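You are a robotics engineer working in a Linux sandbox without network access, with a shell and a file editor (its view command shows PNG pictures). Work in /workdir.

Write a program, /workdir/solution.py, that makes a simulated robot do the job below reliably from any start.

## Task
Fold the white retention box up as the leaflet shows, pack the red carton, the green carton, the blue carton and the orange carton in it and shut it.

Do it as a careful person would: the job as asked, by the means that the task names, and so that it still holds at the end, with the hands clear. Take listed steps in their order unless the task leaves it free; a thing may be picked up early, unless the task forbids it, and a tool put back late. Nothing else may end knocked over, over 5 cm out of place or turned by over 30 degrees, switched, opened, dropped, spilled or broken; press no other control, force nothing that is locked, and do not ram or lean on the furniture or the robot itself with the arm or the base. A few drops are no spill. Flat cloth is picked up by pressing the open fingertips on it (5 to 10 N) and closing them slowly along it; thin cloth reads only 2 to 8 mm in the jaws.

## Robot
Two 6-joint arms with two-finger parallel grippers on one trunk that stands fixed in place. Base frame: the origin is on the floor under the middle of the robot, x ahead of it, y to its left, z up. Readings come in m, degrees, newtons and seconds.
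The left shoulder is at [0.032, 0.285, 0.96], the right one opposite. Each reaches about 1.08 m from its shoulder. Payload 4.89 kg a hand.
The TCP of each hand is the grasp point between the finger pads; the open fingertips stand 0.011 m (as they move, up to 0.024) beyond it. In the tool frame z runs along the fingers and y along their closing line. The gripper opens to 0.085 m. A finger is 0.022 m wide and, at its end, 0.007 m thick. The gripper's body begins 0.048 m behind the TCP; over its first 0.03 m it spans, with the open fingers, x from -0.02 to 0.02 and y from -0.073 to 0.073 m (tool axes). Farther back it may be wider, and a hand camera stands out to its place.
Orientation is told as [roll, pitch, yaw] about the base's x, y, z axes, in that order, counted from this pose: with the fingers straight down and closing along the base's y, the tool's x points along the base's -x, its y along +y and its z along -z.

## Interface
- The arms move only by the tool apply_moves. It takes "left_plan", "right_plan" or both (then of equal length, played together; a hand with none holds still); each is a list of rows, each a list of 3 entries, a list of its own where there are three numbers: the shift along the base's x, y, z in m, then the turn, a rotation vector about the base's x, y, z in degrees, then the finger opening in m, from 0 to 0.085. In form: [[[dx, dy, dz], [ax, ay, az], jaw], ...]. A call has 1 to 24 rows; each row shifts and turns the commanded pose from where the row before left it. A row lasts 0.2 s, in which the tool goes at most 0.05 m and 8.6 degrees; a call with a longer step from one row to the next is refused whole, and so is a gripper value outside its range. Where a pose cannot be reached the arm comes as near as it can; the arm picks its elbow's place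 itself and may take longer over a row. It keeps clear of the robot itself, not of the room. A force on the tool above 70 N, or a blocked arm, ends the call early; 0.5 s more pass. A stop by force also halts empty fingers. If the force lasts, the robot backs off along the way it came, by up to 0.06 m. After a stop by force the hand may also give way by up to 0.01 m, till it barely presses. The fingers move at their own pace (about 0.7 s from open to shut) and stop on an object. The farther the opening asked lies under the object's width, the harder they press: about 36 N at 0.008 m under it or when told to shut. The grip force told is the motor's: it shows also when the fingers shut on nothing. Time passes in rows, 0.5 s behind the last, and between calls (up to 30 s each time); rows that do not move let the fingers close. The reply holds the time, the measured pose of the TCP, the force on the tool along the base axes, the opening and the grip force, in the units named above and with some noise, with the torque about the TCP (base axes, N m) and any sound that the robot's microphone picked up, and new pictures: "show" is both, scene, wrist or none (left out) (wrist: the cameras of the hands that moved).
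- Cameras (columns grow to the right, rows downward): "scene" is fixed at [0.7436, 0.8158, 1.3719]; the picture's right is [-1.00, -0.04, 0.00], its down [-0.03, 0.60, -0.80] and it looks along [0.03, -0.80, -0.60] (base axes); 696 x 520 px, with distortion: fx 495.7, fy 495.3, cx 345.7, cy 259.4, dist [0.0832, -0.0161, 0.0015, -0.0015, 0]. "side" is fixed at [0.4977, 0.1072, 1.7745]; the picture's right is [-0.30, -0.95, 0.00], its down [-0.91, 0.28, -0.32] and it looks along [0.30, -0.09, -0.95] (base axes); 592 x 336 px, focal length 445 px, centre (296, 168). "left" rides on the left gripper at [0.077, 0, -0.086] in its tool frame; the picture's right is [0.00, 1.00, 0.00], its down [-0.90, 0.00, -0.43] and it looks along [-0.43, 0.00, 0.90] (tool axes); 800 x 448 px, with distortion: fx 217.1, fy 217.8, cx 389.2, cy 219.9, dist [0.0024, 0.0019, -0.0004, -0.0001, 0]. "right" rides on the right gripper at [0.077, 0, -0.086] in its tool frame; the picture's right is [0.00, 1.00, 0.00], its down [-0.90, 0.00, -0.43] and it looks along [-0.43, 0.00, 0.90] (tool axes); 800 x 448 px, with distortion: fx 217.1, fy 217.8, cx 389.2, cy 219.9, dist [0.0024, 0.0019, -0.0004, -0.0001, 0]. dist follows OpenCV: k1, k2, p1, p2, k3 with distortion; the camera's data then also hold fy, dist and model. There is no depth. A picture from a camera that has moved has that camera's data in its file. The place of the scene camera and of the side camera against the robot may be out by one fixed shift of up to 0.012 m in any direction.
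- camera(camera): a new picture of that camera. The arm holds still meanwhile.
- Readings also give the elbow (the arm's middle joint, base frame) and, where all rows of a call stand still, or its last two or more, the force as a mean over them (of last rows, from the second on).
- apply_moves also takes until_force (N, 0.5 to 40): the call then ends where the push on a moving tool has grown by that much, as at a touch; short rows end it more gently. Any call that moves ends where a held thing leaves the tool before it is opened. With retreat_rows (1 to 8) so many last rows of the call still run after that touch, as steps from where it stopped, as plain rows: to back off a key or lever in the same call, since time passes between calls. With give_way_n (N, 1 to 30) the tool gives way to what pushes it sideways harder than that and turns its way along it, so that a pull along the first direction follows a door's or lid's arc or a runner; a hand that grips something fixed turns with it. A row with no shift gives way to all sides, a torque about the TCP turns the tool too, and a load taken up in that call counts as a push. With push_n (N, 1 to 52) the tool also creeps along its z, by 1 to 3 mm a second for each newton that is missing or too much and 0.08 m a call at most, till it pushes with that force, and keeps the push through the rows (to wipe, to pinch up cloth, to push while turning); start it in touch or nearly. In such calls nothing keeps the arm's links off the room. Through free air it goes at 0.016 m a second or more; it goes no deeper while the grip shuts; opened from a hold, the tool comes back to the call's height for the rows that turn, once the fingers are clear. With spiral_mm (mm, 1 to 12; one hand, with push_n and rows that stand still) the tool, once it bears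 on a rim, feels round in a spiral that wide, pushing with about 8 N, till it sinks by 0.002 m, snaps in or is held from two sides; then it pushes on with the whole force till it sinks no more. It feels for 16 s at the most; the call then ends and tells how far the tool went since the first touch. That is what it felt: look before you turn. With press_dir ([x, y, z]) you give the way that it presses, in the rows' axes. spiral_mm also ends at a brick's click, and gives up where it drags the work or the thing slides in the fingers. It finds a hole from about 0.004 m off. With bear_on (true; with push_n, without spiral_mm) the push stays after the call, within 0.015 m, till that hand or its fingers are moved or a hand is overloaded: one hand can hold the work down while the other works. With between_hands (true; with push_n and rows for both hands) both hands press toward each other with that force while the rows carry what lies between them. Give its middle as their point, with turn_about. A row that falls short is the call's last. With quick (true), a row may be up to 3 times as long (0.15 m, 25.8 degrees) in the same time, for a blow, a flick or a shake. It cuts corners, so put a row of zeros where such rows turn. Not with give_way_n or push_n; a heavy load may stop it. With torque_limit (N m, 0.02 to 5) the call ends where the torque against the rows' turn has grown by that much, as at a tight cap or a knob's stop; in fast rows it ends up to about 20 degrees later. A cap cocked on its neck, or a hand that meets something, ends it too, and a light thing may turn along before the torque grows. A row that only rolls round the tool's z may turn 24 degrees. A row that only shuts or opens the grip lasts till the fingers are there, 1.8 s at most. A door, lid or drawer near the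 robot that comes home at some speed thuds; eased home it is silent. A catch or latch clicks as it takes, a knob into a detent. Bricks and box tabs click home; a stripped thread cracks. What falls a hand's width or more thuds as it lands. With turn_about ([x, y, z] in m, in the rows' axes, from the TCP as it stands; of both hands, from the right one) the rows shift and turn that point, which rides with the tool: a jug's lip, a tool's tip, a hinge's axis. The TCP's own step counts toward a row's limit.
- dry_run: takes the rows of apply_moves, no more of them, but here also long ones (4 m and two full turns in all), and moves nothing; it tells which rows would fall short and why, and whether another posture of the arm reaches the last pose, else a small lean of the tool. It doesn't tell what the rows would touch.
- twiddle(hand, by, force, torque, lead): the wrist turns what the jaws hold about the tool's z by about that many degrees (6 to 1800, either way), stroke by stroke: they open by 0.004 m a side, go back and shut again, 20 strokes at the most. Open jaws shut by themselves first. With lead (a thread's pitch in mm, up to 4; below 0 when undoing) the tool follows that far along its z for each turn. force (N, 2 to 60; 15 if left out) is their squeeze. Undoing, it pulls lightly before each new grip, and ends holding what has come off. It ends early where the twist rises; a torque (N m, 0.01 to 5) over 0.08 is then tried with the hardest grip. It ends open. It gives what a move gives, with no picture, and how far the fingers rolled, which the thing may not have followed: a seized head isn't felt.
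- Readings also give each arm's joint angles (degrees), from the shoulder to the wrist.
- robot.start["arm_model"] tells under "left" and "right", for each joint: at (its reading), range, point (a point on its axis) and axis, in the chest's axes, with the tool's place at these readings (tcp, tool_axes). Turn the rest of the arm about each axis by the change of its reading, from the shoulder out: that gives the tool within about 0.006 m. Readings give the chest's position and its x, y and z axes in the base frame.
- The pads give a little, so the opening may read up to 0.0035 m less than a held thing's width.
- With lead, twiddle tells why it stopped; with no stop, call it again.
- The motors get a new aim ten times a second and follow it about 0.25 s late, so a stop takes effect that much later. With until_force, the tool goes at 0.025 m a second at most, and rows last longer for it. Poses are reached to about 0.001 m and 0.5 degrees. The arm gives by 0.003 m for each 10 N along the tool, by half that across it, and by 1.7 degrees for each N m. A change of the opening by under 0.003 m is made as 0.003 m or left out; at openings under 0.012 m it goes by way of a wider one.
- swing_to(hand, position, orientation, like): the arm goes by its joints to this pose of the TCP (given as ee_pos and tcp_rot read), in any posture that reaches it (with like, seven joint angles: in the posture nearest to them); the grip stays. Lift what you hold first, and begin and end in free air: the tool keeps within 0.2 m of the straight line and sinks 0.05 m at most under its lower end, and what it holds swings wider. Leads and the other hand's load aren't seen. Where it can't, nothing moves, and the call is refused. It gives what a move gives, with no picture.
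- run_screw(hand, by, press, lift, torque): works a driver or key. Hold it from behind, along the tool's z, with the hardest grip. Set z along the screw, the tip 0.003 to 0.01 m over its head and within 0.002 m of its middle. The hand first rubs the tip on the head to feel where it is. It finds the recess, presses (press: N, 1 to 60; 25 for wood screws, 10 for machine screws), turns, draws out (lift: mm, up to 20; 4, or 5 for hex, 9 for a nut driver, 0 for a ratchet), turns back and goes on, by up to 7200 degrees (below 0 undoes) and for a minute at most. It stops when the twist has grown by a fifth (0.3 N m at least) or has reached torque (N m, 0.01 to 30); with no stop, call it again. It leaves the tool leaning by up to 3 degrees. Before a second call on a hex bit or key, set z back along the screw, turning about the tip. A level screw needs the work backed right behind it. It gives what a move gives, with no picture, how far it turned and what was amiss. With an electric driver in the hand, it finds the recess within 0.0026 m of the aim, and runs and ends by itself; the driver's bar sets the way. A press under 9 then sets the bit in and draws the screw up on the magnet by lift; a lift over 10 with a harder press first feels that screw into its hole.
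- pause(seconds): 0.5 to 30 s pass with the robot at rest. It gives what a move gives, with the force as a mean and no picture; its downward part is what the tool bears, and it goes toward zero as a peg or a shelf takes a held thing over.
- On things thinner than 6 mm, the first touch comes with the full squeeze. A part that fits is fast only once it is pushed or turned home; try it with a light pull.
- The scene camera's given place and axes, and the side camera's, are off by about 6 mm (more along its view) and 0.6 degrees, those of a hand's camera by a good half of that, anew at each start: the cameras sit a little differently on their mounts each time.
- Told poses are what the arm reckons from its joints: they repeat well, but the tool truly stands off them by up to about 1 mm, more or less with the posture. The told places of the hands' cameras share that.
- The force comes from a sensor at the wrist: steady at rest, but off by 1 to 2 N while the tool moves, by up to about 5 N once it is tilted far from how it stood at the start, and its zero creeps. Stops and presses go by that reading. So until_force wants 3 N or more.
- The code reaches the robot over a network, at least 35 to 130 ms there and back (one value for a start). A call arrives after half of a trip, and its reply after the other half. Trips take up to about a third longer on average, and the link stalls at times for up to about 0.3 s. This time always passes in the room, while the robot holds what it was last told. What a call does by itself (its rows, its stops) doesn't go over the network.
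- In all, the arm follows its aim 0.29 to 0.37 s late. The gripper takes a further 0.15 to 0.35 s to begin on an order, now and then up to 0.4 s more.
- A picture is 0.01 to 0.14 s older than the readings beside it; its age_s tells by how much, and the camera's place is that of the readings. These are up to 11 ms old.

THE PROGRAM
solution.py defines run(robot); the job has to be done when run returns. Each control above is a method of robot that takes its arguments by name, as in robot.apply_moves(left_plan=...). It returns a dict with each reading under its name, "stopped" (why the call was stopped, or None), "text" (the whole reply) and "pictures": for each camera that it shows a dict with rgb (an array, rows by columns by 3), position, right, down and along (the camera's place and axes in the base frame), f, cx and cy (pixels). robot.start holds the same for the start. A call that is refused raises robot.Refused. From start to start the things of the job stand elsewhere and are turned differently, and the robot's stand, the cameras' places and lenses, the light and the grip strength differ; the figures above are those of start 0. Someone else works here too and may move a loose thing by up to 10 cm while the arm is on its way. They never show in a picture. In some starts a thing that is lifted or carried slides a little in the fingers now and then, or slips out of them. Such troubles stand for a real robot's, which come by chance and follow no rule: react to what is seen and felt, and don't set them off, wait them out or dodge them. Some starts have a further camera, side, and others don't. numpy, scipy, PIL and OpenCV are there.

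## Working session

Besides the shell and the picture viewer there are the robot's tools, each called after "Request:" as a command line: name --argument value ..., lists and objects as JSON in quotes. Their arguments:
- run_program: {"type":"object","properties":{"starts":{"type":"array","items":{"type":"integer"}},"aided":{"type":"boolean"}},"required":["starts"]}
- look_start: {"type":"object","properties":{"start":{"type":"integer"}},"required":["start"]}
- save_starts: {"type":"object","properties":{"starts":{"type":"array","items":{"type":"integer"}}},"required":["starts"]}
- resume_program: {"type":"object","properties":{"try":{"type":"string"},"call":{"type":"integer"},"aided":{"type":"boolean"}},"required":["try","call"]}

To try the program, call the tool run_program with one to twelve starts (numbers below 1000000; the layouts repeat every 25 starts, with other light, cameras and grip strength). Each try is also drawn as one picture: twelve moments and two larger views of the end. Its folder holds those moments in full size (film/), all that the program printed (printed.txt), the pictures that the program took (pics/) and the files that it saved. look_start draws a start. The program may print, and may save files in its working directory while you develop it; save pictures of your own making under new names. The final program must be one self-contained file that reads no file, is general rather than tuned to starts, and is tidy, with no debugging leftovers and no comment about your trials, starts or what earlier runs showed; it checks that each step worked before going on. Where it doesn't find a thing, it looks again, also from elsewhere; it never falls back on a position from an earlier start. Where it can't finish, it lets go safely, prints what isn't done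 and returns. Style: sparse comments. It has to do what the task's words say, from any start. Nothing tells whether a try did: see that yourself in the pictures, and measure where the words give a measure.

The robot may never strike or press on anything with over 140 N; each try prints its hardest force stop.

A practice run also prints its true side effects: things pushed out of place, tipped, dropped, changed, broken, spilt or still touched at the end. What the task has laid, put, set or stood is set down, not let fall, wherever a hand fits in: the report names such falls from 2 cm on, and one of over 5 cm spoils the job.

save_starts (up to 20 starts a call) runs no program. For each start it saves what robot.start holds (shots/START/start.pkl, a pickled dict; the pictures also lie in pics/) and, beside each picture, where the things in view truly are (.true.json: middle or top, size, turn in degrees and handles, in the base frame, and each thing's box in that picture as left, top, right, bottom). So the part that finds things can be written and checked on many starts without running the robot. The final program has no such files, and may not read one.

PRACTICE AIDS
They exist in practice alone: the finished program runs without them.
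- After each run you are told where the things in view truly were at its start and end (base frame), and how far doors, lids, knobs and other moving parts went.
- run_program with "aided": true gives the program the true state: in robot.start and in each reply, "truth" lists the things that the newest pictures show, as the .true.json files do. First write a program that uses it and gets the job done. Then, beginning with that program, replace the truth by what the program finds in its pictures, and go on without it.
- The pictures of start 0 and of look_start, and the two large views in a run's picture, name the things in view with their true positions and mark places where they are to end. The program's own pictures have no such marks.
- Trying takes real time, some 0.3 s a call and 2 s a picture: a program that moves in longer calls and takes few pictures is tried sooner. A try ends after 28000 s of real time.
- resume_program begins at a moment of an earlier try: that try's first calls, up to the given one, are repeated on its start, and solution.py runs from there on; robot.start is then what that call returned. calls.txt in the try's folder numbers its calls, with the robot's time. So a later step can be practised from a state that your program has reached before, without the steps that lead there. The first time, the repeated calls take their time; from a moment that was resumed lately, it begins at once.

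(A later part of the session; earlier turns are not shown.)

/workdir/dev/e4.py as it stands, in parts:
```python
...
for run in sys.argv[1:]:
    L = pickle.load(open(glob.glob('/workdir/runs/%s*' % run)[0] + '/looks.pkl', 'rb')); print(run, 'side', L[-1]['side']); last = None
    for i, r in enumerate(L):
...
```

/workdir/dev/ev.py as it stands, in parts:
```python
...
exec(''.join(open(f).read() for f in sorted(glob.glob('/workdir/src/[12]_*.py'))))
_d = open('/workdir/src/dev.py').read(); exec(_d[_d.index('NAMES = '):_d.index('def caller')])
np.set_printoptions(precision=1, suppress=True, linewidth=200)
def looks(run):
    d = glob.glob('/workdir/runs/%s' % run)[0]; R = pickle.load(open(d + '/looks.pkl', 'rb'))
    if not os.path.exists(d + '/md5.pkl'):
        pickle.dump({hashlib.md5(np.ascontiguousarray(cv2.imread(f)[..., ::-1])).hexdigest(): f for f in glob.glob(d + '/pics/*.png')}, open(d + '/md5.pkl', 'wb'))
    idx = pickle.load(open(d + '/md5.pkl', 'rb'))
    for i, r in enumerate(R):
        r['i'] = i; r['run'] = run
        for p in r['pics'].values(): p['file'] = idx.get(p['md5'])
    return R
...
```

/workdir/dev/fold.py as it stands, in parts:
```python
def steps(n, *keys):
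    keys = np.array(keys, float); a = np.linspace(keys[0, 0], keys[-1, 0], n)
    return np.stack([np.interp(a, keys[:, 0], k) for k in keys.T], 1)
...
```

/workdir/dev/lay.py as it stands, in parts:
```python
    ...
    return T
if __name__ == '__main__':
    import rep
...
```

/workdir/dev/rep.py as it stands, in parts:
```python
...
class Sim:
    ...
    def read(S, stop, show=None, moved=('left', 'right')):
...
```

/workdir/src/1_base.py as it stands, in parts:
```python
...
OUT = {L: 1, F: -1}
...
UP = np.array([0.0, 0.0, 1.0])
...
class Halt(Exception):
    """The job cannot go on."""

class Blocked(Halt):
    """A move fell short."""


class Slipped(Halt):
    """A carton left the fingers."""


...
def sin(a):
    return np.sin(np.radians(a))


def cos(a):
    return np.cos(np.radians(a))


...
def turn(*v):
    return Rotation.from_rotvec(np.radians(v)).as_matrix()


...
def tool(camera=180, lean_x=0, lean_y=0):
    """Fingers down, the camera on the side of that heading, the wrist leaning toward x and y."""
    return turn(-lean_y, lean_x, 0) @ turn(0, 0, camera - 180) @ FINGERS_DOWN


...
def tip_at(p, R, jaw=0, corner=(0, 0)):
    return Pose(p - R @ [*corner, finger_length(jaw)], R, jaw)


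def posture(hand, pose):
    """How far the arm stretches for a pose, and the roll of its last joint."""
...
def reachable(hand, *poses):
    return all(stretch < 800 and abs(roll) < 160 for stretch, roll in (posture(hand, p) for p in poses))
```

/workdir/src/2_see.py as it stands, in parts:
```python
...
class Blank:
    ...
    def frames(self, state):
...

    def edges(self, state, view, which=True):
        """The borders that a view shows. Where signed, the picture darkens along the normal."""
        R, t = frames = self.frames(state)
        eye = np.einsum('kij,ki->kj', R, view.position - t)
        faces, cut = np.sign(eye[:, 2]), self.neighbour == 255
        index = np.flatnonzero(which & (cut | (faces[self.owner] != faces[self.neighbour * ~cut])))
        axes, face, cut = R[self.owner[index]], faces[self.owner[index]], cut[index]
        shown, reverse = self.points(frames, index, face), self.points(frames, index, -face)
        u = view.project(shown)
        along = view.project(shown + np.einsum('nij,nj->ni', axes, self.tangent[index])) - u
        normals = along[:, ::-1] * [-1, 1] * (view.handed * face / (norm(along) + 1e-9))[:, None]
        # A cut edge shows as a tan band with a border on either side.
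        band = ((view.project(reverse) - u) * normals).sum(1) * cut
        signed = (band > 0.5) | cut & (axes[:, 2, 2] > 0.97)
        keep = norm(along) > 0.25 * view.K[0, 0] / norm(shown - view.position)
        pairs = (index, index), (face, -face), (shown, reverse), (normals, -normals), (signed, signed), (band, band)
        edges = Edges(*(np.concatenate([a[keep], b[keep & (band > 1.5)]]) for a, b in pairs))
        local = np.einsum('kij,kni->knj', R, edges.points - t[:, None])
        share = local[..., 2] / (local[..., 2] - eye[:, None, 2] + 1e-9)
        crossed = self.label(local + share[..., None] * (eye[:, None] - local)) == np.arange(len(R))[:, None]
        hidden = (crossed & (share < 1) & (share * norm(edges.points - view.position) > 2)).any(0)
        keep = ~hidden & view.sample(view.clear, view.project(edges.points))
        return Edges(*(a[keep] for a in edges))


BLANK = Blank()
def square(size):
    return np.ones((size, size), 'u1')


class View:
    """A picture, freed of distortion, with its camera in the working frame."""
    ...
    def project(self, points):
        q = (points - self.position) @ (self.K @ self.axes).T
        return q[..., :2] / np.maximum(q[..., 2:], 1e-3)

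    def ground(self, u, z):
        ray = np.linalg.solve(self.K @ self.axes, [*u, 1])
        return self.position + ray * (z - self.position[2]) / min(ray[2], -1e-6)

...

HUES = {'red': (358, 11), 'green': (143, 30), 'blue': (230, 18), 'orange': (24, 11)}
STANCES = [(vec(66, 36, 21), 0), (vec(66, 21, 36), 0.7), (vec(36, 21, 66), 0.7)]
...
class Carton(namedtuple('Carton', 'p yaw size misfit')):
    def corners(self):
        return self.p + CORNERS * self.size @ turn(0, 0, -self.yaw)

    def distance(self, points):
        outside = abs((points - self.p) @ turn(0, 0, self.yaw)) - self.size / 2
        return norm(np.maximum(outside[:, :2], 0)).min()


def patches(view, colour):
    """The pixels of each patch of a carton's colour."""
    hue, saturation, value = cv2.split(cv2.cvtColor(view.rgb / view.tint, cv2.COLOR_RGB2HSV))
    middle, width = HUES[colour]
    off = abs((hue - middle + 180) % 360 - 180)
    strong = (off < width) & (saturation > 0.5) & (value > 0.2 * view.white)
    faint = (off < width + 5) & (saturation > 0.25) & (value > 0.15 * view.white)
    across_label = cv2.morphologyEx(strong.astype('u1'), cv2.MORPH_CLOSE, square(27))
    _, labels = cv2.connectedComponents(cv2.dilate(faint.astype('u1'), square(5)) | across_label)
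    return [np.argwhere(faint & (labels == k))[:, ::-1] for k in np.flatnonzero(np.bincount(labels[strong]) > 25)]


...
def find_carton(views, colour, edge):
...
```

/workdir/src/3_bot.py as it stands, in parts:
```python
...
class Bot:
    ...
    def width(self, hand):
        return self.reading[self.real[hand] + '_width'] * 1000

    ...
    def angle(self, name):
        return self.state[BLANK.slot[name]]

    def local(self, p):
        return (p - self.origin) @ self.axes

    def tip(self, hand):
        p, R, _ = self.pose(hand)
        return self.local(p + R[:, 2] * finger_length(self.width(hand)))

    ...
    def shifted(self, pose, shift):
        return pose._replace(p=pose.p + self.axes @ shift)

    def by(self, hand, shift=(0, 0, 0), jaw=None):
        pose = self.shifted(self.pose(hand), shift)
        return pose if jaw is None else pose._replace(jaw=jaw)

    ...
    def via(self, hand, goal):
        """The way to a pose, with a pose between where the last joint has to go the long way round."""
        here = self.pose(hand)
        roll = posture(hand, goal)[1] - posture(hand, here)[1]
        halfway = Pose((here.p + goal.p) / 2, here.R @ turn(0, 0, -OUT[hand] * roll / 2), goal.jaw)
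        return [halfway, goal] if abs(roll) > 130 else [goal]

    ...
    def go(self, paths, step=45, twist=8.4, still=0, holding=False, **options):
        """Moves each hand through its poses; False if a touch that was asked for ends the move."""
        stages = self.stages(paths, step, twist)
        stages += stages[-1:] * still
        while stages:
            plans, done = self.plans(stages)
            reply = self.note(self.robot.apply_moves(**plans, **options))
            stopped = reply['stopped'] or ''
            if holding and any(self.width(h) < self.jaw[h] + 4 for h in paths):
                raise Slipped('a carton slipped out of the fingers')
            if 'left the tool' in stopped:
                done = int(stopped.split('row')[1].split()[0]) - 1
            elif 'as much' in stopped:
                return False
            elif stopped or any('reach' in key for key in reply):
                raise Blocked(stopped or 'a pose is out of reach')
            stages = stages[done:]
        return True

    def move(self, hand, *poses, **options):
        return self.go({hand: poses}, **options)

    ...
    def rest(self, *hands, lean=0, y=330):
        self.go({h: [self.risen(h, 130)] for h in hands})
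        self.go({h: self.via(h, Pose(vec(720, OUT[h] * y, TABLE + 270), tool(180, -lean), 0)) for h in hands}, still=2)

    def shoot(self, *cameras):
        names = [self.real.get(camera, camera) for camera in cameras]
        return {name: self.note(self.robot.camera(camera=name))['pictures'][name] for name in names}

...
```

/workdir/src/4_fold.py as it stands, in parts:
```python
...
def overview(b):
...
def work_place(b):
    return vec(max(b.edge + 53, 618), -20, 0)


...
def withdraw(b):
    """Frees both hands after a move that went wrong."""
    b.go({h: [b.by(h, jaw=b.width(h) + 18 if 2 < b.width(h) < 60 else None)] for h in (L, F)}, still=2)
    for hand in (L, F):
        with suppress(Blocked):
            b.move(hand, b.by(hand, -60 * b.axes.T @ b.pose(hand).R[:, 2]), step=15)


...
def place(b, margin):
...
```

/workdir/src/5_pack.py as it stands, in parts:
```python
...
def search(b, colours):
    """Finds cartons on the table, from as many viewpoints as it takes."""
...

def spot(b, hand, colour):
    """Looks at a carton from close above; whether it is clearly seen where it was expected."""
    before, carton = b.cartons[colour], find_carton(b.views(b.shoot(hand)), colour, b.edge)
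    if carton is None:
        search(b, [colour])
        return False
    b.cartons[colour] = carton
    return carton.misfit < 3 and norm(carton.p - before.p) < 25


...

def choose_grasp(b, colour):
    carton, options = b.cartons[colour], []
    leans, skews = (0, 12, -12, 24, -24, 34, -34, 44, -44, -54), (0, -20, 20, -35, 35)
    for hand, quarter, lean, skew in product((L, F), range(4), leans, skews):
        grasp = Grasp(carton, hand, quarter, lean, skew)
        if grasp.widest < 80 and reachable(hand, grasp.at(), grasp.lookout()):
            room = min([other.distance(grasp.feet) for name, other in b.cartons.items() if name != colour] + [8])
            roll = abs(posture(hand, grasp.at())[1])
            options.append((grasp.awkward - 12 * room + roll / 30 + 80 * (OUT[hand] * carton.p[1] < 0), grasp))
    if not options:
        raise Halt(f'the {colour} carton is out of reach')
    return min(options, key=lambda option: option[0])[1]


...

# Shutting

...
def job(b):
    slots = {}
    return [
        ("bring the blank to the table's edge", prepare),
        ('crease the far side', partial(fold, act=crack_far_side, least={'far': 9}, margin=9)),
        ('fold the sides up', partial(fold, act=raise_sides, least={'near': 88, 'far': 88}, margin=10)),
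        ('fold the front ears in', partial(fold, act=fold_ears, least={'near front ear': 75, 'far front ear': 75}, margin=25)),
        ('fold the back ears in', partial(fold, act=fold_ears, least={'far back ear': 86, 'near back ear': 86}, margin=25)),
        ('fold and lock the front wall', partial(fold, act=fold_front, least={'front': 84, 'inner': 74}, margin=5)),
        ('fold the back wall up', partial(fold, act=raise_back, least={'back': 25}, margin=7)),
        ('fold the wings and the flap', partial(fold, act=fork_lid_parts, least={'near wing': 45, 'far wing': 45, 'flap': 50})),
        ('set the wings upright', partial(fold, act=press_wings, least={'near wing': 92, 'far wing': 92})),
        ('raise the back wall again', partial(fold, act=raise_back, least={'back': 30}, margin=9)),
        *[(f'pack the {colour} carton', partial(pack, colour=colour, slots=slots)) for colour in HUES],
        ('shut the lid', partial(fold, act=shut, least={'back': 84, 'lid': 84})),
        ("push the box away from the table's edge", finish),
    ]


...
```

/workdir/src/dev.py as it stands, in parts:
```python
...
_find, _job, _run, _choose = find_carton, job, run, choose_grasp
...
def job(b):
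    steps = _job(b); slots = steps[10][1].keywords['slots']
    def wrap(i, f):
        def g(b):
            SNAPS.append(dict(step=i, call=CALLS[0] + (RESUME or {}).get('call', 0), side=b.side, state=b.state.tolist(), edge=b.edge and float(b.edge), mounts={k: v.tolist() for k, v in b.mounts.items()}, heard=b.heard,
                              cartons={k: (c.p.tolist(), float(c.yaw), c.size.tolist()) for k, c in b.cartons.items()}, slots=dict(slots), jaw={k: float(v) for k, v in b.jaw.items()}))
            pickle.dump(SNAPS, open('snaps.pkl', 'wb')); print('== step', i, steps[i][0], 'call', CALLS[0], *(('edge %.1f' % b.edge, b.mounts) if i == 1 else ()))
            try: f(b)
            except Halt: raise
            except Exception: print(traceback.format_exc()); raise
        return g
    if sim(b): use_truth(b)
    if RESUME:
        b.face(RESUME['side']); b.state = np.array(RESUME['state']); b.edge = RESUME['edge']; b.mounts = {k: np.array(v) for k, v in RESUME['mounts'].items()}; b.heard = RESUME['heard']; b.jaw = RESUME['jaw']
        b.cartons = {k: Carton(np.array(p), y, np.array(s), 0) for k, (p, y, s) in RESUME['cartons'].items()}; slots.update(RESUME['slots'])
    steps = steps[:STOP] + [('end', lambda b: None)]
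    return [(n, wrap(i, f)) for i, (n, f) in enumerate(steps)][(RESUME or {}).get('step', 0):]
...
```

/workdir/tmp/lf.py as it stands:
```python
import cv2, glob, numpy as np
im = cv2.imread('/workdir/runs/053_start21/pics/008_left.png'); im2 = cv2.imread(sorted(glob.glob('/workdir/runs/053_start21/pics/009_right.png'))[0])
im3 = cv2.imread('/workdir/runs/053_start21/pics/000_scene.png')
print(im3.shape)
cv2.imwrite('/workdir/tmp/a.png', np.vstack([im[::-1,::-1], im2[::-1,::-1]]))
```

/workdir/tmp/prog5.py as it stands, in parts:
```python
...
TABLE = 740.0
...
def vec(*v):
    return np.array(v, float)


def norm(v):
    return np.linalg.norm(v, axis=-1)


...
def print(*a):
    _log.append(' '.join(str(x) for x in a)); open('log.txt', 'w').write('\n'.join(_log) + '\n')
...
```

```bash
cd /workdir; sed -n '/== step 13 /,$p' runs/057_start109/log.txt | cut -c1-150 | head -40; grep -c "slipped" runs/05[37]*/log.txt | tr '\n' ' '
```

```text
== step 13 pack the orange carton call 463
  grasp orange left 0
  . pick 466 l tip [104.9 473.   99. ] F [-0.1 -0.6 -0.6] w 85.0
  carton orange (array([733. , 451.5]), 18, 21, np.float64(0.3)) [ 1.  -0.5]
  grasp orange left 0
  . pick 469 l tip [102.2 471.7  38.8] F [-0.2 -0.4  0.1] w 56.2
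  . pick 470 l tip [101.4 473.   10.8] F [ 0.4 -0.2  0.1] w 56.2
  . pick 471 l tip [101.5 472.1   7.4] F [ 0.5 -0.1  0. ] w 35.3
   stop: stopped in row 24 (right hand): the held thing left the tool; the commanded pose is now th
  !! Slipped a carton slipped out of the fingers in carry
  . carry 473 l tip [111.3  21.9  74.1] F [ 0.6 -0.7 -0.2] w 25.9
L49 pack t=911 [625.4 -19.2  -0.7] sup 0.77 cpu 1 err [-0.6 -0.2  0.3] inner=93(85)
  carton orange None None
  carton orange None None
  carton orange (array([762.,  -7.]), 171, 36, np.float64(5.6)) [-6. -7.]
  carton orange None None
  grasp orange right 0
  . pick 506 r tip [136.8  13.8 115.4] F [ 0.7 -1.5 -0.3] w 85.3
  carton orange None None
  carton orange None None
  carton orange None None
  carton orange (array([782.1,   6.3]), 112, 21, np.float64(6.3)) [14.1  6.3]
  carton orange None None
  grasp orange left 0
  . pick 531 l tip [156.1  26.9 100. ] F [ 0.  -0.2 -0.4] w 85.0
  carton orange (array([767.8,  -1.8]), -1, 21, np.float64(0.4)) [-0.2 -1.8]
  grasp orange right 0
  grasp orange right 0
  . pick 536 r tip [142.   18.8  98.8] F [-0.6 -1.1  0.3] w 85.0
  carton orange None None
  carton orange None None
  carton orange None None
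  carton orange (array([765.3,   6.1]), -5, 21, np.float64(5.8)) [-2.7  6.1]
  carton orange None None
  grasp orange left 0
  . pick 561 l tip [138.8  27.1  99.4] F [ 0.1  0.1 -0.1] w 85.0
  carton orange None None
  carton orange None None
  carton orange None None
  carton orange (array([762.3,  -7.3]), 171, 36, np.float64(5.5)) [-5.7 -7.3]
runs/053_start10/log.txt:0 runs/053_start12/log.txt:0 runs/053_start16/log.txt:0 runs/053_start21/log.txt:0 runs/053_start24/log.txt:0 runs/053_start3/log.txt:0 runs/057_start101/log.txt:0 runs/057_start102/log.txt:0 runs/057_start104/log.txt:0 runs/057_start106/log.txt:0 runs/057_start108/log.txt:0 runs/057_start109/log.txt:1 runs/057_start111/log.txt:0 runs/057_start113/log.txt:0 runs/057_start115/log.txt:0 runs/057_start117/log.txt:0 
```

```bash
cd /workdir; cat > dev/e5.py <<'EOF'
"""e5 RUN_start first last colour: redo find_carton on saved looks, and draw the patches"""
import sys, pickle, glob, hashlib, os
src=''.join(open(f).read() for f in sorted(glob.glob('/workdir/src/[1-5]_*.py'))); exec(src)
from PIL import Image
def load(run):
    d='/workdir/runs/'+run; looks=pickle.load(open(d+'/looks.pkl','rb')); c=d+'/md5.pkl'
    if not os.path.exists(c): pickle.dump({hashlib.md5(np.ascontiguousarray(np.array(Image.open(f).convert('RGB')))).hexdigest(): f for f in glob.glob(d+'/pics/*_[lr]*.png')}, open(c,'wb'))
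    files=pickle.load(open(c,'rb'))
    def views(i):
        r=looks[i]; m=np.diag([1.,r['side'],1.])
        return [View(n, {**p,'rgb':np.array(Image.open(files[p['md5']]).convert('RGB'))}, m, r['mounts'].get(n,np.zeros(6))) for n,p in r['pics'].items()]
    return looks, views
if __name__=='__main__':
    looks, views = load(sys.argv[1]); ims=[]
    for i in map(int, sys.argv[3:]):
        for v in views(i):
            im=v.rgb.clip(0,255).astype('u1').copy()
            for px in patches(v, sys.argv[2]): im[px[:,1],px[:,0]]=(255,0,255)
            ims.append(im)
    while len(ims)%2: ims.append(ims[0]*0)
    Image.fromarray(np.vstack([np.hstack(ims[k:k+2]) for k in range(0,len(ims),2)])).save('/workdir/tmp/a.png')
EOF
python - <<'EOF'
import pickle
L=pickle.load(open('/workdir/runs/057_start109/looks.pkl','rb'))
print([(i,r['tag'],r['call'],len(r['pics'])) for i,r in enumerate(L) if i>=49][:14])
EOF
python dev/e5.py 057_start109 orange 52 54 59
```

```text
[(49, 'pack', 483, 2), (50, 'search', 488, 2), (51, 'search', 493, 2), (52, 'search', 498, 2), (53, 'search', 503, 2), (54, 'spot', 508, 1), (55, 'search', 513, 2), (56, 'search', 518, 2), (57, 'search', 523, 2), (58, 'search', 528, 2), (59, 'spot', 533, 1), (60, 'spot', 538, 1), (61, 'search', 543, 2), (62, 'search', 548, 2)]
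```

View /workdir/tmp/a.png

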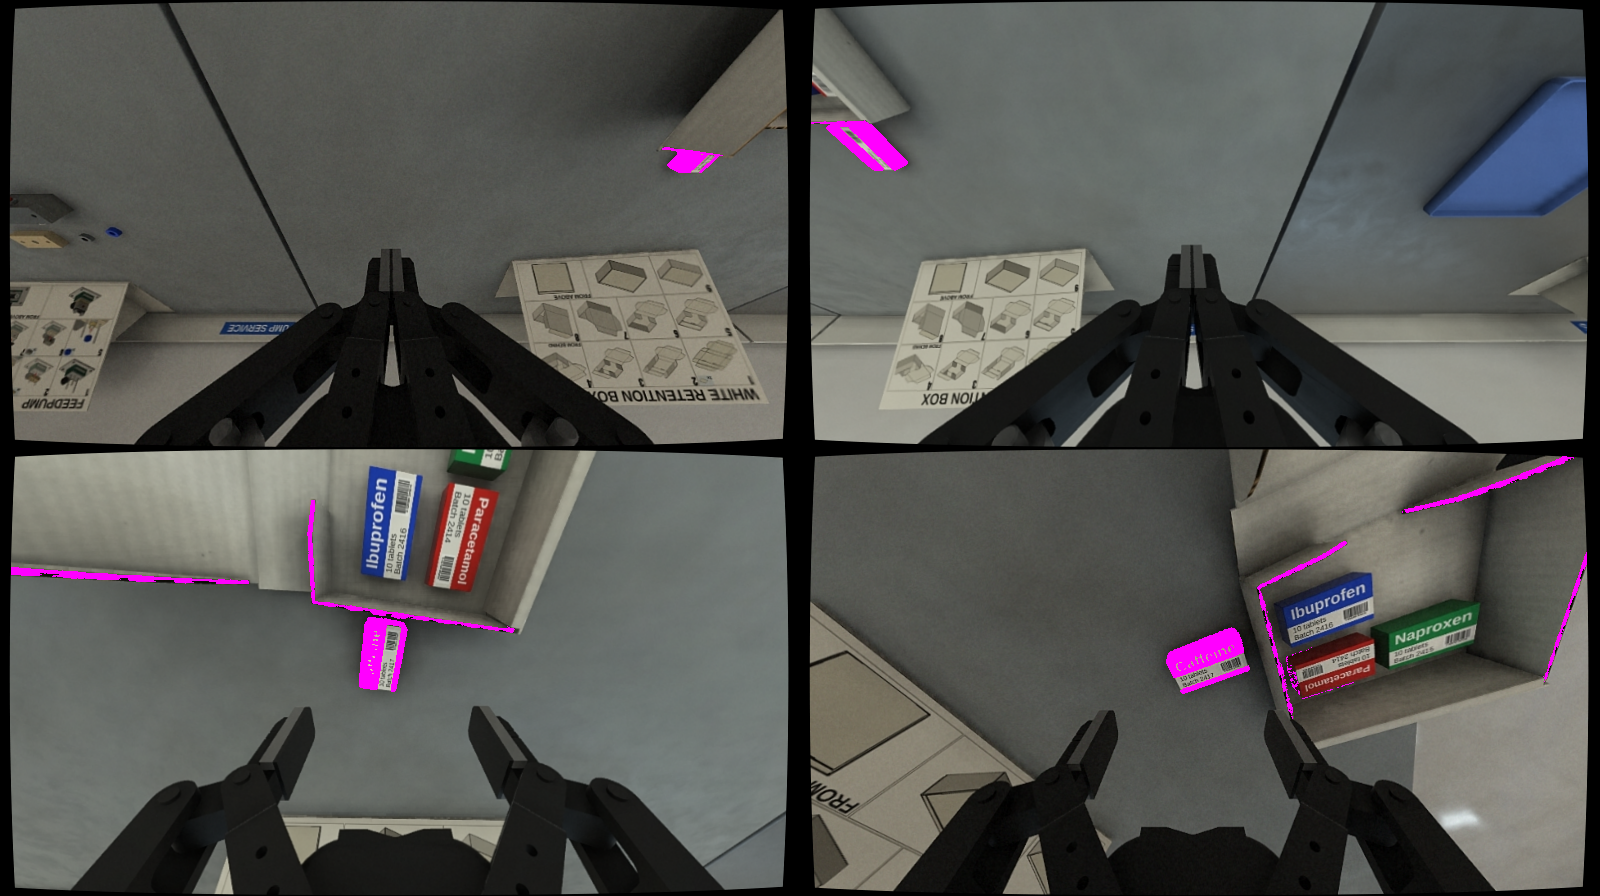

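```bash
cd /workdir; cat > dev/e6.py <<'EOF'
exec(open('/workdir/dev/e5.py').read().split("if __name__")[0])
for d in sorted(glob.glob('/workdir/runs/05[37]_*')):
    run=d.split('/')[-1]; looks, views = load(run); T=[]; C={c:[] for c in HUES}
    for i,r in enumerate(looks):
        if r['tag'] not in ('spot','pack'): continue
        for v in views(i):
            hsv=cv2.cvtColor(v.rgb / v.tint, cv2.COLOR_RGB2HSV); hsv[...,2]/=v.white; anyc=np.zeros(hsv.shape[:2],'u1')
            for c in HUES:
                t=r['truth'].get(c+' carton')
                if not t or c+' carton' not in r['fresh']: continue
                m=np.diag([1,r['side'],1.]); k=Carton(m@t['centre']*1000, r['side']*t['yaw'], vec(66,36,21),0); q=v.project(k.corners())
                if abs(q).max()>1500: continue
                mask=cv2.fillConvexPoly(np.zeros(hsv.shape[:2],'u1'), cv2.convexHull(q.astype('i4')),1); anyc|=cv2.dilate(mask,square(15))
                px=hsv[(mask>0)&(hsv[...,1]>0.45)&(abs((hsv[...,0]-HUES[c][0]+180)%360-180)<25)]
                if len(px)>200 and r['tag']=='spot': C[c].append(px)
            if r['tag']=='pack':
                px=hsv[(anyc==0)&(hsv[...,1]>0.4)&(abs(hsv[...,0]-28)<20)&(hsv[...,2]>0.2)&v.clear]; T.append(px)
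    f=lambda a,q: 'h %s s %s'%(np.percentile((a[:,0]+60)%360-60,[10,50,90]).round(), np.percentile(a[:,1],q).round(2))
    print(run, 'tan', f(np.vstack(T),[50,90,99]), '| orange', f(np.vstack(C['orange']),[25,50]) if C['orange'] else '', '| red', f(np.vstack(C['red']),[50]))
EOF
python dev/e6.py; grep -A0 "^  carton" runs/057_start10[1-8]/log.txt runs/057_start11*/log.txt | wc -l
```

```text
053_start10 tan h [31. 32. 34.] s [0.43 0.47 0.56] | orange h [20. 23. 24.] s [0.71 0.84] | red h [1. 2. 3.] s [0.79]
053_start12 tan h [31. 33. 36.] s [0.43 0.56 0.65] | orange h [20. 22. 24.] s [0.74 0.85] | red h [2. 3. 4.] s [0.78]
053_start16 tan h [32. 34. 37.] s [0.44 0.55 0.69] | orange h [21. 23. 24.] s [0.7  0.83] | red h [2. 3. 4.] s [0.8]
053_start21 tan h [31. 32. 37.] s [0.42 0.49 0.59] | orange h [19. 22. 24.] s [0.7  0.87] | red h [2. 3. 3.] s [0.75]
053_start24 tan h [29. 32. 35.] s [0.42 0.47 0.62] | orange h [16. 21. 23.] s [0.59 0.77] | red h [1. 2. 4.] s [0.78]
053_start3 tan h [31. 33. 34.] s [0.44 0.53 0.62] | orange h [19. 22. 24.] s [0.64 0.75] | red h [2. 3. 3.] s [0.78]
057_start101 tan h [29. 33. 37.] s [0.44 0.59 0.75] | orange h [20. 22. 24.] s [0.69 0.84] | red h [1. 3. 4.] s [0.82]
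057_start102 tan h [31. 33. 36.] s [0.44 0.59 0.74] | orange h [20. 23. 24.] s [0.67 0.81] | red h [2. 3. 4.] s [0.82]
057_start104 tan h [32. 34. 36.] s [0.45 0.57 0.69] | orange h [18. 21. 24.] s [0.59 0.71] | red h [2. 3. 4.] s [0.81]
057_start106 tan h [31. 32. 34.] s [0.44 0.5  0.68] | orange h [21. 22. 24.] s [0.7  0.82] | red h [2. 3. 3.] s [0.79]
057_start108 tan h [31. 32. 35.] s [0.44 0.52 0.7 ] | orange h [20. 22. 24.] s [0.72 0.82] | red h [2. 3. 4.] s [0.8]
057_start109 tan h [31. 34. 37.] s [0.45 0.55 0.7 ] | orange h [20. 23. 24.] s [0.69 0.82] | red h [1. 2. 4.] s [0.79]
057_start111 tan h [29. 32. 33.] s [0.44 0.61 0.76] | orange h [20. 22. 24.] s [0.66 0.8 ] | red h [2. 2. 3.] s [0.77]
057_start113 tan h [31. 33. 35.] s [0.45 0.58 0.69] | orange h [19. 22. 24.] s [0.67 0.8 ] | red h [2. 3. 4.] s [0.81]
057_start115 tan h [31. 33. 36.] s [0.43 0.51 0.61] | orange h [19. 22. 24.] s [0.66 0.79] | red h [2. 3. 3.] s [0.79]
057_start117 tan h [29. 31. 33.] s [0.42 0.47 0.55] | orange h [19. 22. 23.] s [0.65 0.8 ] | red h [1. 2. 3.] s [0.79]
236
```

```bash
cd /workdir; cat > dev/e7.py <<'EOF'
exec(open('/workdir/dev/e5.py').read().split("if __name__")[0])
from collections import Counter
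def go(run):
    looks, views = load(run); out=[]; last={}
    for i,r in enumerate(looks):
        if r['tag'] not in ('spot','pack','search'): continue
        vs=views(i); m=np.diag([1,r['side'],1.])
        for c in HUES:
            t=r['truth'].get(c+' carton')
            if not t or c+' carton' not in r['fresh']: continue
            p=m@t['centre']*1000; k=find_carton(vs,c,r['edge']); false=0
            for v in vs:
                for px in patches(v,c):
                    g=v.ground(px.mean(0),TABLE+15)
                    if norm(g[:2]-p[:2])>60 and r['edge']-60<g[0]<r['edge']+650 and abs(g[1])<640: false+=1
            near=min(norm(v.position[:2]-p[:2]) for v in vs)
            out.append((run,i,r['tag'],c,near,p[2]>752,k and norm(k.p[:2]-p[:2]),k and k.misfit,false))
    return out
from multiprocessing import Pool
runs=[d.split('/')[-1] for pat in sys.argv[1:] for d in sorted(glob.glob('/workdir/runs/%s_*'%pat))]
R=sum(Pool(2).map(go,runs),[])
for name,sel in (('search',lambda r:r[2]=='search' and not r[5]),('spot',lambda r:r[2]=='spot' and r[4]<130 and not r[5]),('inbox',lambda r:r[2]=='pack' and r[5])):
    for c in HUES:
        S=[r for r in R if sel(r) and r[3]==c]; ok=[r for r in S if r[6] is not None]
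        print(name,c,len(S),'found',len(ok),'err',np.percentile([r[6] for r in ok],[50,90,100]).round(1),'misfit',np.percentile([r[7] for r in ok],[50,90,100]).round(1))
print('false',Counter((r[2],r[3]) for r in R if r[8]))
print([r[:4] for r in R if r[2]=='spot' and r[4]<130 and not r[5] and (r[6] is None or r[6]>4)][:12])
EOF
time python dev/e7.py 053 057; python - <<'EOF'
p='/workdir/src/2_see.py'; s=open(p).read()
s=s.replace("HUES = {'red': (358, 11), 'green': (143, 30), 'blue': (230, 18), 'orange': (24, 11)}","HUES = {'red': (358, 11), 'green': (143, 30), 'blue': (230, 18), 'orange': (20.5, 6)}")
s=s.replace('''    strong = (off < width) & (saturation > 0.5) & (value > 0.2 * view.white)
    faint = (off < width + 5) & (saturation > 0.25) & (value > 0.15 * view.white)
    across_label = cv2.morphologyEx(strong.astype('u1'), cv2.MORPH_CLOSE, square(27))
    _, labels = cv2.connectedComponents(cv2.dilate(faint.astype('u1'), square(5)) | across_label)
    return [np.argwhere(faint & (labels == k))[:, ::-1] for k in np.flatnonzero(np.bincount(labels[strong]) > 25)]
''','''    strong = cv2.medianBlur(((off < width) & (saturation > 0.5) & (value > 0.2 * view.white)).astype('u1'), 3)
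    faint = cv2.medianBlur(((off < 1.45 * width) & (saturation > 0.25) & (value > 0.15 * view.white)).astype('u1'), 3)
    across_label = cv2.morphologyEx(strong, cv2.MORPH_CLOSE, square(27))
    _, labels = cv2.connectedComponents(cv2.dilate(faint, square(5)) | across_label)
    return [np.argwhere(faint & (labels == k))[:, ::-1] for k in np.flatnonzero(np.bincount(labels[strong > 0]) > 25)]
''')
open(p,'w').write(s)
EOF
python dev/e7.py 053 057
```

```text
search red 26 found 26 err [ 4.1  8.4 10.7] misfit [0.8 4.3 7. ]
search green 26 found 26 err [ 5.9 10.1 17.8] misfit [1.5 2.9 4.9]
search blue 26 found 25 err [4.6 6.2 7.1] misfit [0.7 1.1 1.3]
search orange 56 found 38 err [ 5.4 13.4 16.4] misfit [0.8 5.7 6.6]
spot red 44 found 44 err [1.5 3.5 6.1] misfit [0.6 0.8 1.5]
spot green 50 found 45 err [ 1.   2.8 17.5] misfit [0.9 1.9 4.9]
spot blue 36 found 35 err [1.7 5.1 7.1] misfit [0.5 1.  1.8]
spot orange 49 found 42 err [1.7 5.7 6.5] misfit [0.5 0.9 1.7]
inbox red 62 found 62 err [2.5 3.3 4.1] misfit [0.4 0.6 0.8]
inbox green 46 found 46 err [2.1 3.8 5.2] misfit [1.2 1.5 1.7]
inbox blue 30 found 30 err [2.6 3.8 4. ] misfit [0.8 1.2 1.7]
inbox orange 13 found 12 err [1.9 3.3 3.4] misfit [0.7 0.8 1.1]
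false Counter({('pack', 'orange'): 34, ('search', 'orange'): 12, ('spot', 'orange'): 9, ('spot', 'blue'): 3, ('search', 'green'): 1, ('spot', 'green'): 1})
[('053_start10', 2, 'spot', 'blue'), ('053_start10', 4, 'spot', 'blue'), ('053_start10', 5, 'spot', 'orange'), ('053_start16', 2, 'spot', 'blue'), ('053_start21', 2, 'spot', 'green'), ('053_start21', 3, 'spot', 'green'), ('053_start24', 37, 'spot', 'green'), ('053_start3', 4, 'spot', 'blue'), ('053_start3', 5, 'spot', 'blue'), ('053_start3', 5, 'spot', 'orange'), ('053_start3', 7, 'spot', 'red'), ('053_start3', 47, 'spot', 'orange')]
search red 26 found 26 err [ 4.2  7.7 10.9] misfit [0.8 4.3 7.1]
search green 26 found 26 err [ 6.5 11.  18.1] misfit [1.8 3.3 5. ]
search blue 26 found 25 err [4.6 6.3 7.1] misfit [0.7 1.2 1.5]
search orange 56 found 56 err [ 2.5  8.5 14.2] misfit [0.9 1.1 1.2]
spot red 44 found 44 err [1.4 3.6 6.1] misfit [0.6 0.8 1.6]
spot green 50 found 45 err [ 0.9  2.8 17.7] misfit [1.  2.  4.8]
spot blue 36 found 35 err [1.7 5.1 7.2] misfit [0.6 1.1 2. ]
spot orange 49 found 47 err [1.6 5.6 6.6] misfit [0.6 1.  2.2]
inbox red 62 found 62 err [2.5 3.3 5.7] misfit [0.5 0.8 0.9]
inbox green 46 found 46 err [2.1 3.6 5.2] misfit [1.3 1.7 1.9]
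inbox blue 30 found 30 err [2.7 3.9 4.2] misfit [1.  1.4 2. ]
inbox orange 13 found 13 err [1.7 3.  3.3] misfit [0.7 0.8 0.8]
false Counter({('search', 'green'): 1, ('spot', 'green'): 1, ('spot', 'blue'): 1, ('spot', 'orange'): 1})
[('053_start10', 2, 'spot', 'blue'), ('053_start10', 5, 'spot', 'orange'), ('053_start16', 2, 'spot', 'blue'), ('053_start21', 2, 'spot', 'green'), ('053_start21', 3, 'spot', 'green'), ('053_start24', 37, 'spot', 'green'), ('053_start3', 4, 'spot', 'blue'), ('053_start3', 5, 'spot', 'blue'), ('053_start3', 5, 'spot', 'orange'), ('053_start3', 7, 'spot', 'red'), ('053_start3', 47, 'spot', 'orange'), ('057_start101', 2, 'spot', 'orange')]
real	0m35.621s
user	1m5.830s
sys	0m0.888s
```

```bash
cd /workdir; python - <<'EOF'
p='src/5_pack.py'; s=open(p).read()
a=s.index('def spot(b'); e=s.index('# Shutting')
s=s[:a]+'''def spot(b, hand, colour, misfit=3):
    """Looks at a carton from close above; whether it is clearly seen where it was expected."""
    before, carton = b.cartons[colour], find_carton(b.views(b.shoot(hand)), colour, b.edge)
    if carton is None:
        search(b, [colour])
        return False
    b.cartons[colour] = carton
    return carton.misfit < misfit and norm(carton.p - before.p) < 25


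def others(b, colour):
    return [carton for name, carton in b.cartons.items() if name != colour]


class Grasp:
    def __init__(self, carton, hand, quarter, lean, skew, play):
        camera = carton.yaw + 90 * quarter + skew
        along, across = vec(cos(camera), sin(camera), 0), vec(-sin(camera), cos(camera), 0)
        self.hand, self.width, self.R = hand, carton.size[1 - quarter % 2], tool(camera, *lean * along[:2])
        self.opening = min(85, self.width + play + abs(skew))
        self.widest = (self.width + 22 * abs(sin(skew))) / cos(skew)
        self.height = max(carton.size[2] - 14, 4 + 11 * abs(sin(lean)))
        self.tip = vec(*carton.p[:2], TABLE + self.height) - 7 * sin(lean) * along
        self.feet = np.array([self.tip + a * along + k * (self.opening / 2 + 8) * across
                              for a, k in product((-11, 0, 11, 25 * sin(lean)), (-1, 1))])
        self.awkward = abs(lean) + 30 * (quarter % 2) + 2 * abs(skew)

    def at(self, up=0, jaw=None, shift=0):
        return tip_at(self.tip + up * UP + shift, self.R, self.width)._replace(jaw=jaw or self.width - 10)

    def lookout(self):
        return self.at(0, 85, -80 * self.R[:, 2])

    def room(self, card, cartons):
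        """How far the open hand keeps from these points of the card and from these cartons."""
        x, y, z = ((card - self.tip) @ self.R).T
        deep = np.interp(-z, (50, 60, 90, 100), (11, 20, 38, 100))
        wide = self.opening / 2 + np.interp(-z, (30, 50, 65), (8, 20, 35))
        return min([*np.maximum(abs(x) - deep, abs(y) - wide), *(carton.distance(self.feet) for carton in cartons), 8])


def choose_grasp(b, colour, hands=(L, F)):
    carton, card, options = b.cartons[colour], BLANK.raised(b.state), []
    leans, skews = (0, 12, -12, 24, -24, 34, -34, 44, -44, -54), (0, -20, 20, -35, 35)
    for hand, quarter, lean, skew, play in product(hands, range(4), leans, skews, (20, 11)):
        grasp = Grasp(carton, hand, quarter, lean, skew, play)
        if grasp.widest < 80 and reachable(hand, grasp.at(), grasp.lookout()):
            cost = grasp.awkward + abs(posture(hand, grasp.at())[1]) / 30 + 80 * (OUT[hand] * (carton.p[1] - 90) < 0)
            options.append((cost - 12 * grasp.room(card, others(b, colour)) - 3 * play, grasp))
    if not options:
        raise Blocked(f'the {colour} carton is out of reach')
    return min(options, key=lambda option: option[0])[1]


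def hover(b, hand, goal):
    """Brings a hand down on a pose from above, with the other one out of its way."""
    b.rest(*[h for h in OUT if h != hand or norm(b.pose(h).p - goal.p) > 120])
    high = goal._replace(p=vec(*goal.p[:2], max(goal.p[2], b.pose(hand).p[2])))
    b.move(hand, *b.via(hand, high if reachable(hand, high) else goal), goal, still=2)


def pick(b, colour):
    for tries in range(5):
        grasp = choose_grasp(b, colour)
        hand = grasp.hand
        hover(b, hand, grasp.lookout())
        if not spot(b, hand, colour, 3 + tries):
            continue
        grasp = choose_grasp(b, colour, [hand])
        b.move(hand, *b.via(hand, grasp.lookout()._replace(jaw=grasp.opening)), still=2)
        if b.move(hand, grasp.at(20, grasp.opening), grasp.at(0, grasp.opening), step=5, until_force=8):
            b.move(hand, grasp.at(), still=2)
            if grasp.width - 5 < b.width(hand) < grasp.widest + 5:
                return grasp
            b.move(hand, b.by(hand, jaw=grasp.opening), still=2)
        b.move(hand, b.by(hand, 80 * UP))
    raise Blocked(f'the {colour} carton could not be gripped')


def behind_walls(b, grasp):
    """Whether a carton has to rise over the box's walls before it can be moved."""
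    return b.angle('front') > 45 and -150 < b.local(grasp.tip)[1] < 120


def carry(b, colour, grasp, way, goal, opening):
    """Takes the gripped carton along the way and sets it down; it is then expected under the hand."""
    hand, carton = grasp.hand, b.cartons[colour]
    try:
        b.move(hand, grasp.at(68 if behind_walls(b, grasp) else 28), step=20, holding=True)
        b.move(hand, *b.via(hand, way[0]), *way[1:], step=30, holding=True, still=1)
        b.move(hand, b.shifted(goal, 25 * UP), step=20, holding=True)
        b.move(hand, b.shifted(goal, -3 * UP), step=4, holding=True, until_force=4)
    finally:
        b.cartons[colour] = carton._replace(p=vec(*b.pose(hand).p[:2], carton.p[2]))
    b.move(hand, b.by(hand, 0.7 * UP, opening), still=2)
    b.move(hand, b.by(hand, 90 * UP), still=1)


def let_go(b):
    """Sets down whatever is gripped and lifts the hands."""
    for hand in (L, F):
        if b.jaw[hand] > 10 and b.width(hand) > b.jaw[hand] + 4:
            b.move(hand, b.by(hand, (6 - b.tip(hand)[2]) * UP), step=4, until_force=4)
    withdraw(b)


def in_the_way(b, p, margin):
    """Whether the flat blank passes near this point on its way to the work place."""
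    for x, y, yaw in np.linspace(b.state[:3], work_place(b), 12):
        q = (p - [x, y, 0]) @ turn(0, 0, yaw)
        if norm(np.maximum(abs(q[:2] - [0, 64]) - [145, 254], 0)) < margin:
            return True
    return False


def park(b, colour, grasp):
    """Sets a gripped carton down where it is out of the way and easy to reach."""
    hand, carton = grasp.hand, b.cartons[colour]
    spots = [vec(b.edge + x, OUT[hand] * y, carton.p[2]) for x, y in product((90, 180, 270), (400, 470, 540))]
    spots = [p for p in spots if not in_the_way(b, p, 80) and all(norm(c.p - p) > 100 for c in others(b, colour))
             and reachable(hand, tip_at(p, tool()), grasp.at(30, shift=p - carton.p))]
    if not spots:
        raise Blocked(f'there is no free place for the {colour} carton')
    shift = min(spots, key=lambda p: norm(p - carton.p)) - carton.p
    way = [grasp.at(68 if behind_walls(b, grasp) else 28, shift=shift)]
    carry(b, colour, grasp, way, grasp.at(shift=shift), grasp.opening)
    spot(b, hand, colour)


def clear_way(b):
    for _ in range(10):
        colours = [colour for colour, carton in b.cartons.items() if in_the_way(b, carton.p, 65)]
        if not colours:
            return b.rest(L, F)
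        colour = max(colours, key=lambda c: abs(b.cartons[c].p[1]))
        try:
            park(b, colour, pick(b, colour))
        except Blocked:
            let_go(b)
            search(b, [colour])
    raise Halt("a carton stays in the blank's way")


def put_in(b, colour):
    def pose(x, y, up, lean=0):
        return b.at(vec(x, y, grasp.height + up), tool(180, 0, lean), grasp.width)._replace(jaw=grasp.at().jaw)

    def merit(slot):
        middle = np.array([pose(slot[0] + x, slot[1], 0).p for x in (-25, 0, 25)])
        return min(12, *(carton.distance(middle) for carton in others(b, colour))), OUT[grasp.hand] * slot[1]

    grasp = pick(b, colour)
    for _ in range(2):
        if grasp.awkward:
            park(b, colour, grasp)
            grasp = pick(b, colour)
    if behind_walls(b, grasp):
        way = []
    elif grasp.hand == L:
        way = [pose(220, max(b.tip(L)[1], 140), 28), pose(220, 70, 28), pose(150, 20, 35), pose(140, 20, 68)]
    else:
        way = [pose(40, -150, 28), pose(40, -125, 68)]
    x, y = max(product((38, -38), (28, -26)), key=merit)
    lean = 5 if y < 0 else -3
    carry(b, colour, grasp, way + [pose(x, y, 68, lean)], pose(x, y, 3, lean), grasp.width + 5)


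def in_box(b, carton):
    """Whether a carton lies in the box, clear of where the wings and the flap come down."""
    return (abs(b.local(carton.corners()) - [0, 6, 0]) < [84, 68, 50]).all()


def pack(b, colour):
    """A carton that fell in is taken up again and set down properly."""
    for tries in range(5):
        set_down = True
        try:
            put_in(b, colour)
        except Blocked:
            set_down = False
            let_go(b)
        b.rest(L, F)
        carton = find_carton(overview(b), colour, b.edge)
        if carton:
            b.cartons[colour] = carton
            if in_box(b, carton) and (set_down or tries > 1):
                return
    raise Halt(f'the {colour} carton did not get into the box')


'''+s[e:]
s=s.replace("    slots = {}\n","").replace("partial(pack, colour=colour, slots=slots)","partial(pack, colour=colour)")
open(p,'w').write(s)
p='src/1_base.py'; s=open(p).read()
s=s.replace('''class Blocked(Halt):
    """A move fell short."""


class Slipped(Halt):
    """A carton left the fingers."""
''','''class Blocked(Halt):
    """A step went wrong and may be tried again."""
''')
open(p,'w').write(s)
p='src/3_bot.py'; s=open(p).read()
s=s.replace("raise Slipped(","raise Blocked(")
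open(p,'w').write(s)
p='src/2_see.py'; s=open(p).read()
s=s.replace('''    def edges(self, state, view, which=True):''','''    def raised(self, state):
        """The outline samples that stand off the table."""
        points = self.points(self.frames(state), slice(None), 0)
        return points[points[:, 2] > TABLE + 10]

    def edges(self, state, view, which=True):''')
open(p,'w').write(s)
p='src/dev.py'; s=open(p).read()
s=s.replace("; slots = steps[10][1].keywords['slots']","").replace(" slots=dict(slots),","").replace("; slots.update(RESUME['slots'])","")
s=s.replace("def choose_grasp(b, colour):\n    g = _choose(b, colour); print('  grasp', colour, g.hand, g.awkward); return g","def choose_grasp(b, colour, *a):\n    g = _choose(b, colour, *a); print('  grasp', colour, g.hand, g.awkward, g.opening, '%.1f' % g.room(BLANK.raised(b.state), others(b, colour))); return g")
open(p,'w').write(s)
EOF
python - <<'EOF'
import pickle
s=[x for x in pickle.load(open('/workdir/runs/057_start109/snaps.pkl','rb')) if x['step']==13][0]; print(s['cartons'].keys(), s['slots'])
EOF
grep -n "holding=True" src/5_pack.py | head -2; grep -n "Slipped" src/*.py; src/build dev resume=057_start109:10
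```

```text
dict_keys(['orange']) {'red': (38, -26), 'green': (-38, -26), 'blue': (38, 28)}
109:        b.move(hand, grasp.at(68 if behind_walls(b, grasp) else 28), step=20, holding=True)
110:        b.move(hand, *b.via(hand, way[0]), *way[1:], step=30, holding=True, still=1)
/workdir/runs/057_start109 call 399
```

```bash
cd /workdir; ls; ls src runs | tail -80; wc -l src/*.py solution.py
```

```text
dev
last
mont
pics
runs
shots
show
solution.py
spyshow
src
start0
summ
tmp
017_start19
018_start19
019_start19
020_start19
021_start19
022_start19
023_start19
024_start19
025_start19
026_start19
027_start19
028_start19
029_start19
030_start19
031_start19
032_start0
032_start10
032_start24
033_start0
033_start24
034_start0
034_start24
035_start14
035_start23
035_start24
036_start0
036_start19
036_start5
037_start19
038_start19
039_start19
040_start19
041_start0
041_start14
041_start24
041_start7
042_start7
043_start0
044_start0
045_start0
046_start0
047_start0
048_start0
049_start7
050_start0
051_start14
052_start0
053_start10
053_start12
053_start16
053_start21
053_start24
053_start3
054_start24
055_start21
056_start21
057_start101
057_start102
057_start104
057_start106
057_start108
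057_start109
057_start111
057_start113
057_start115
057_start117

src:
1_base.py
2_see.py
3_bot.py
4_fold.py
5_pack.py
build
dev.py
x1.py
x2.py
x3.py
x4.py
x5.py
   107 src/1_base.py
   365 src/2_see.py
   162 src/3_bot.py
   470 src/4_fold.py
   306 src/5_pack.py
    88 src/dev.py
    17 src/x1.py
    13 src/x2.py
     9 src/x3.py
     7 src/x4.py
     3 src/x5.py
  1499 solution.py
  3046 total
```

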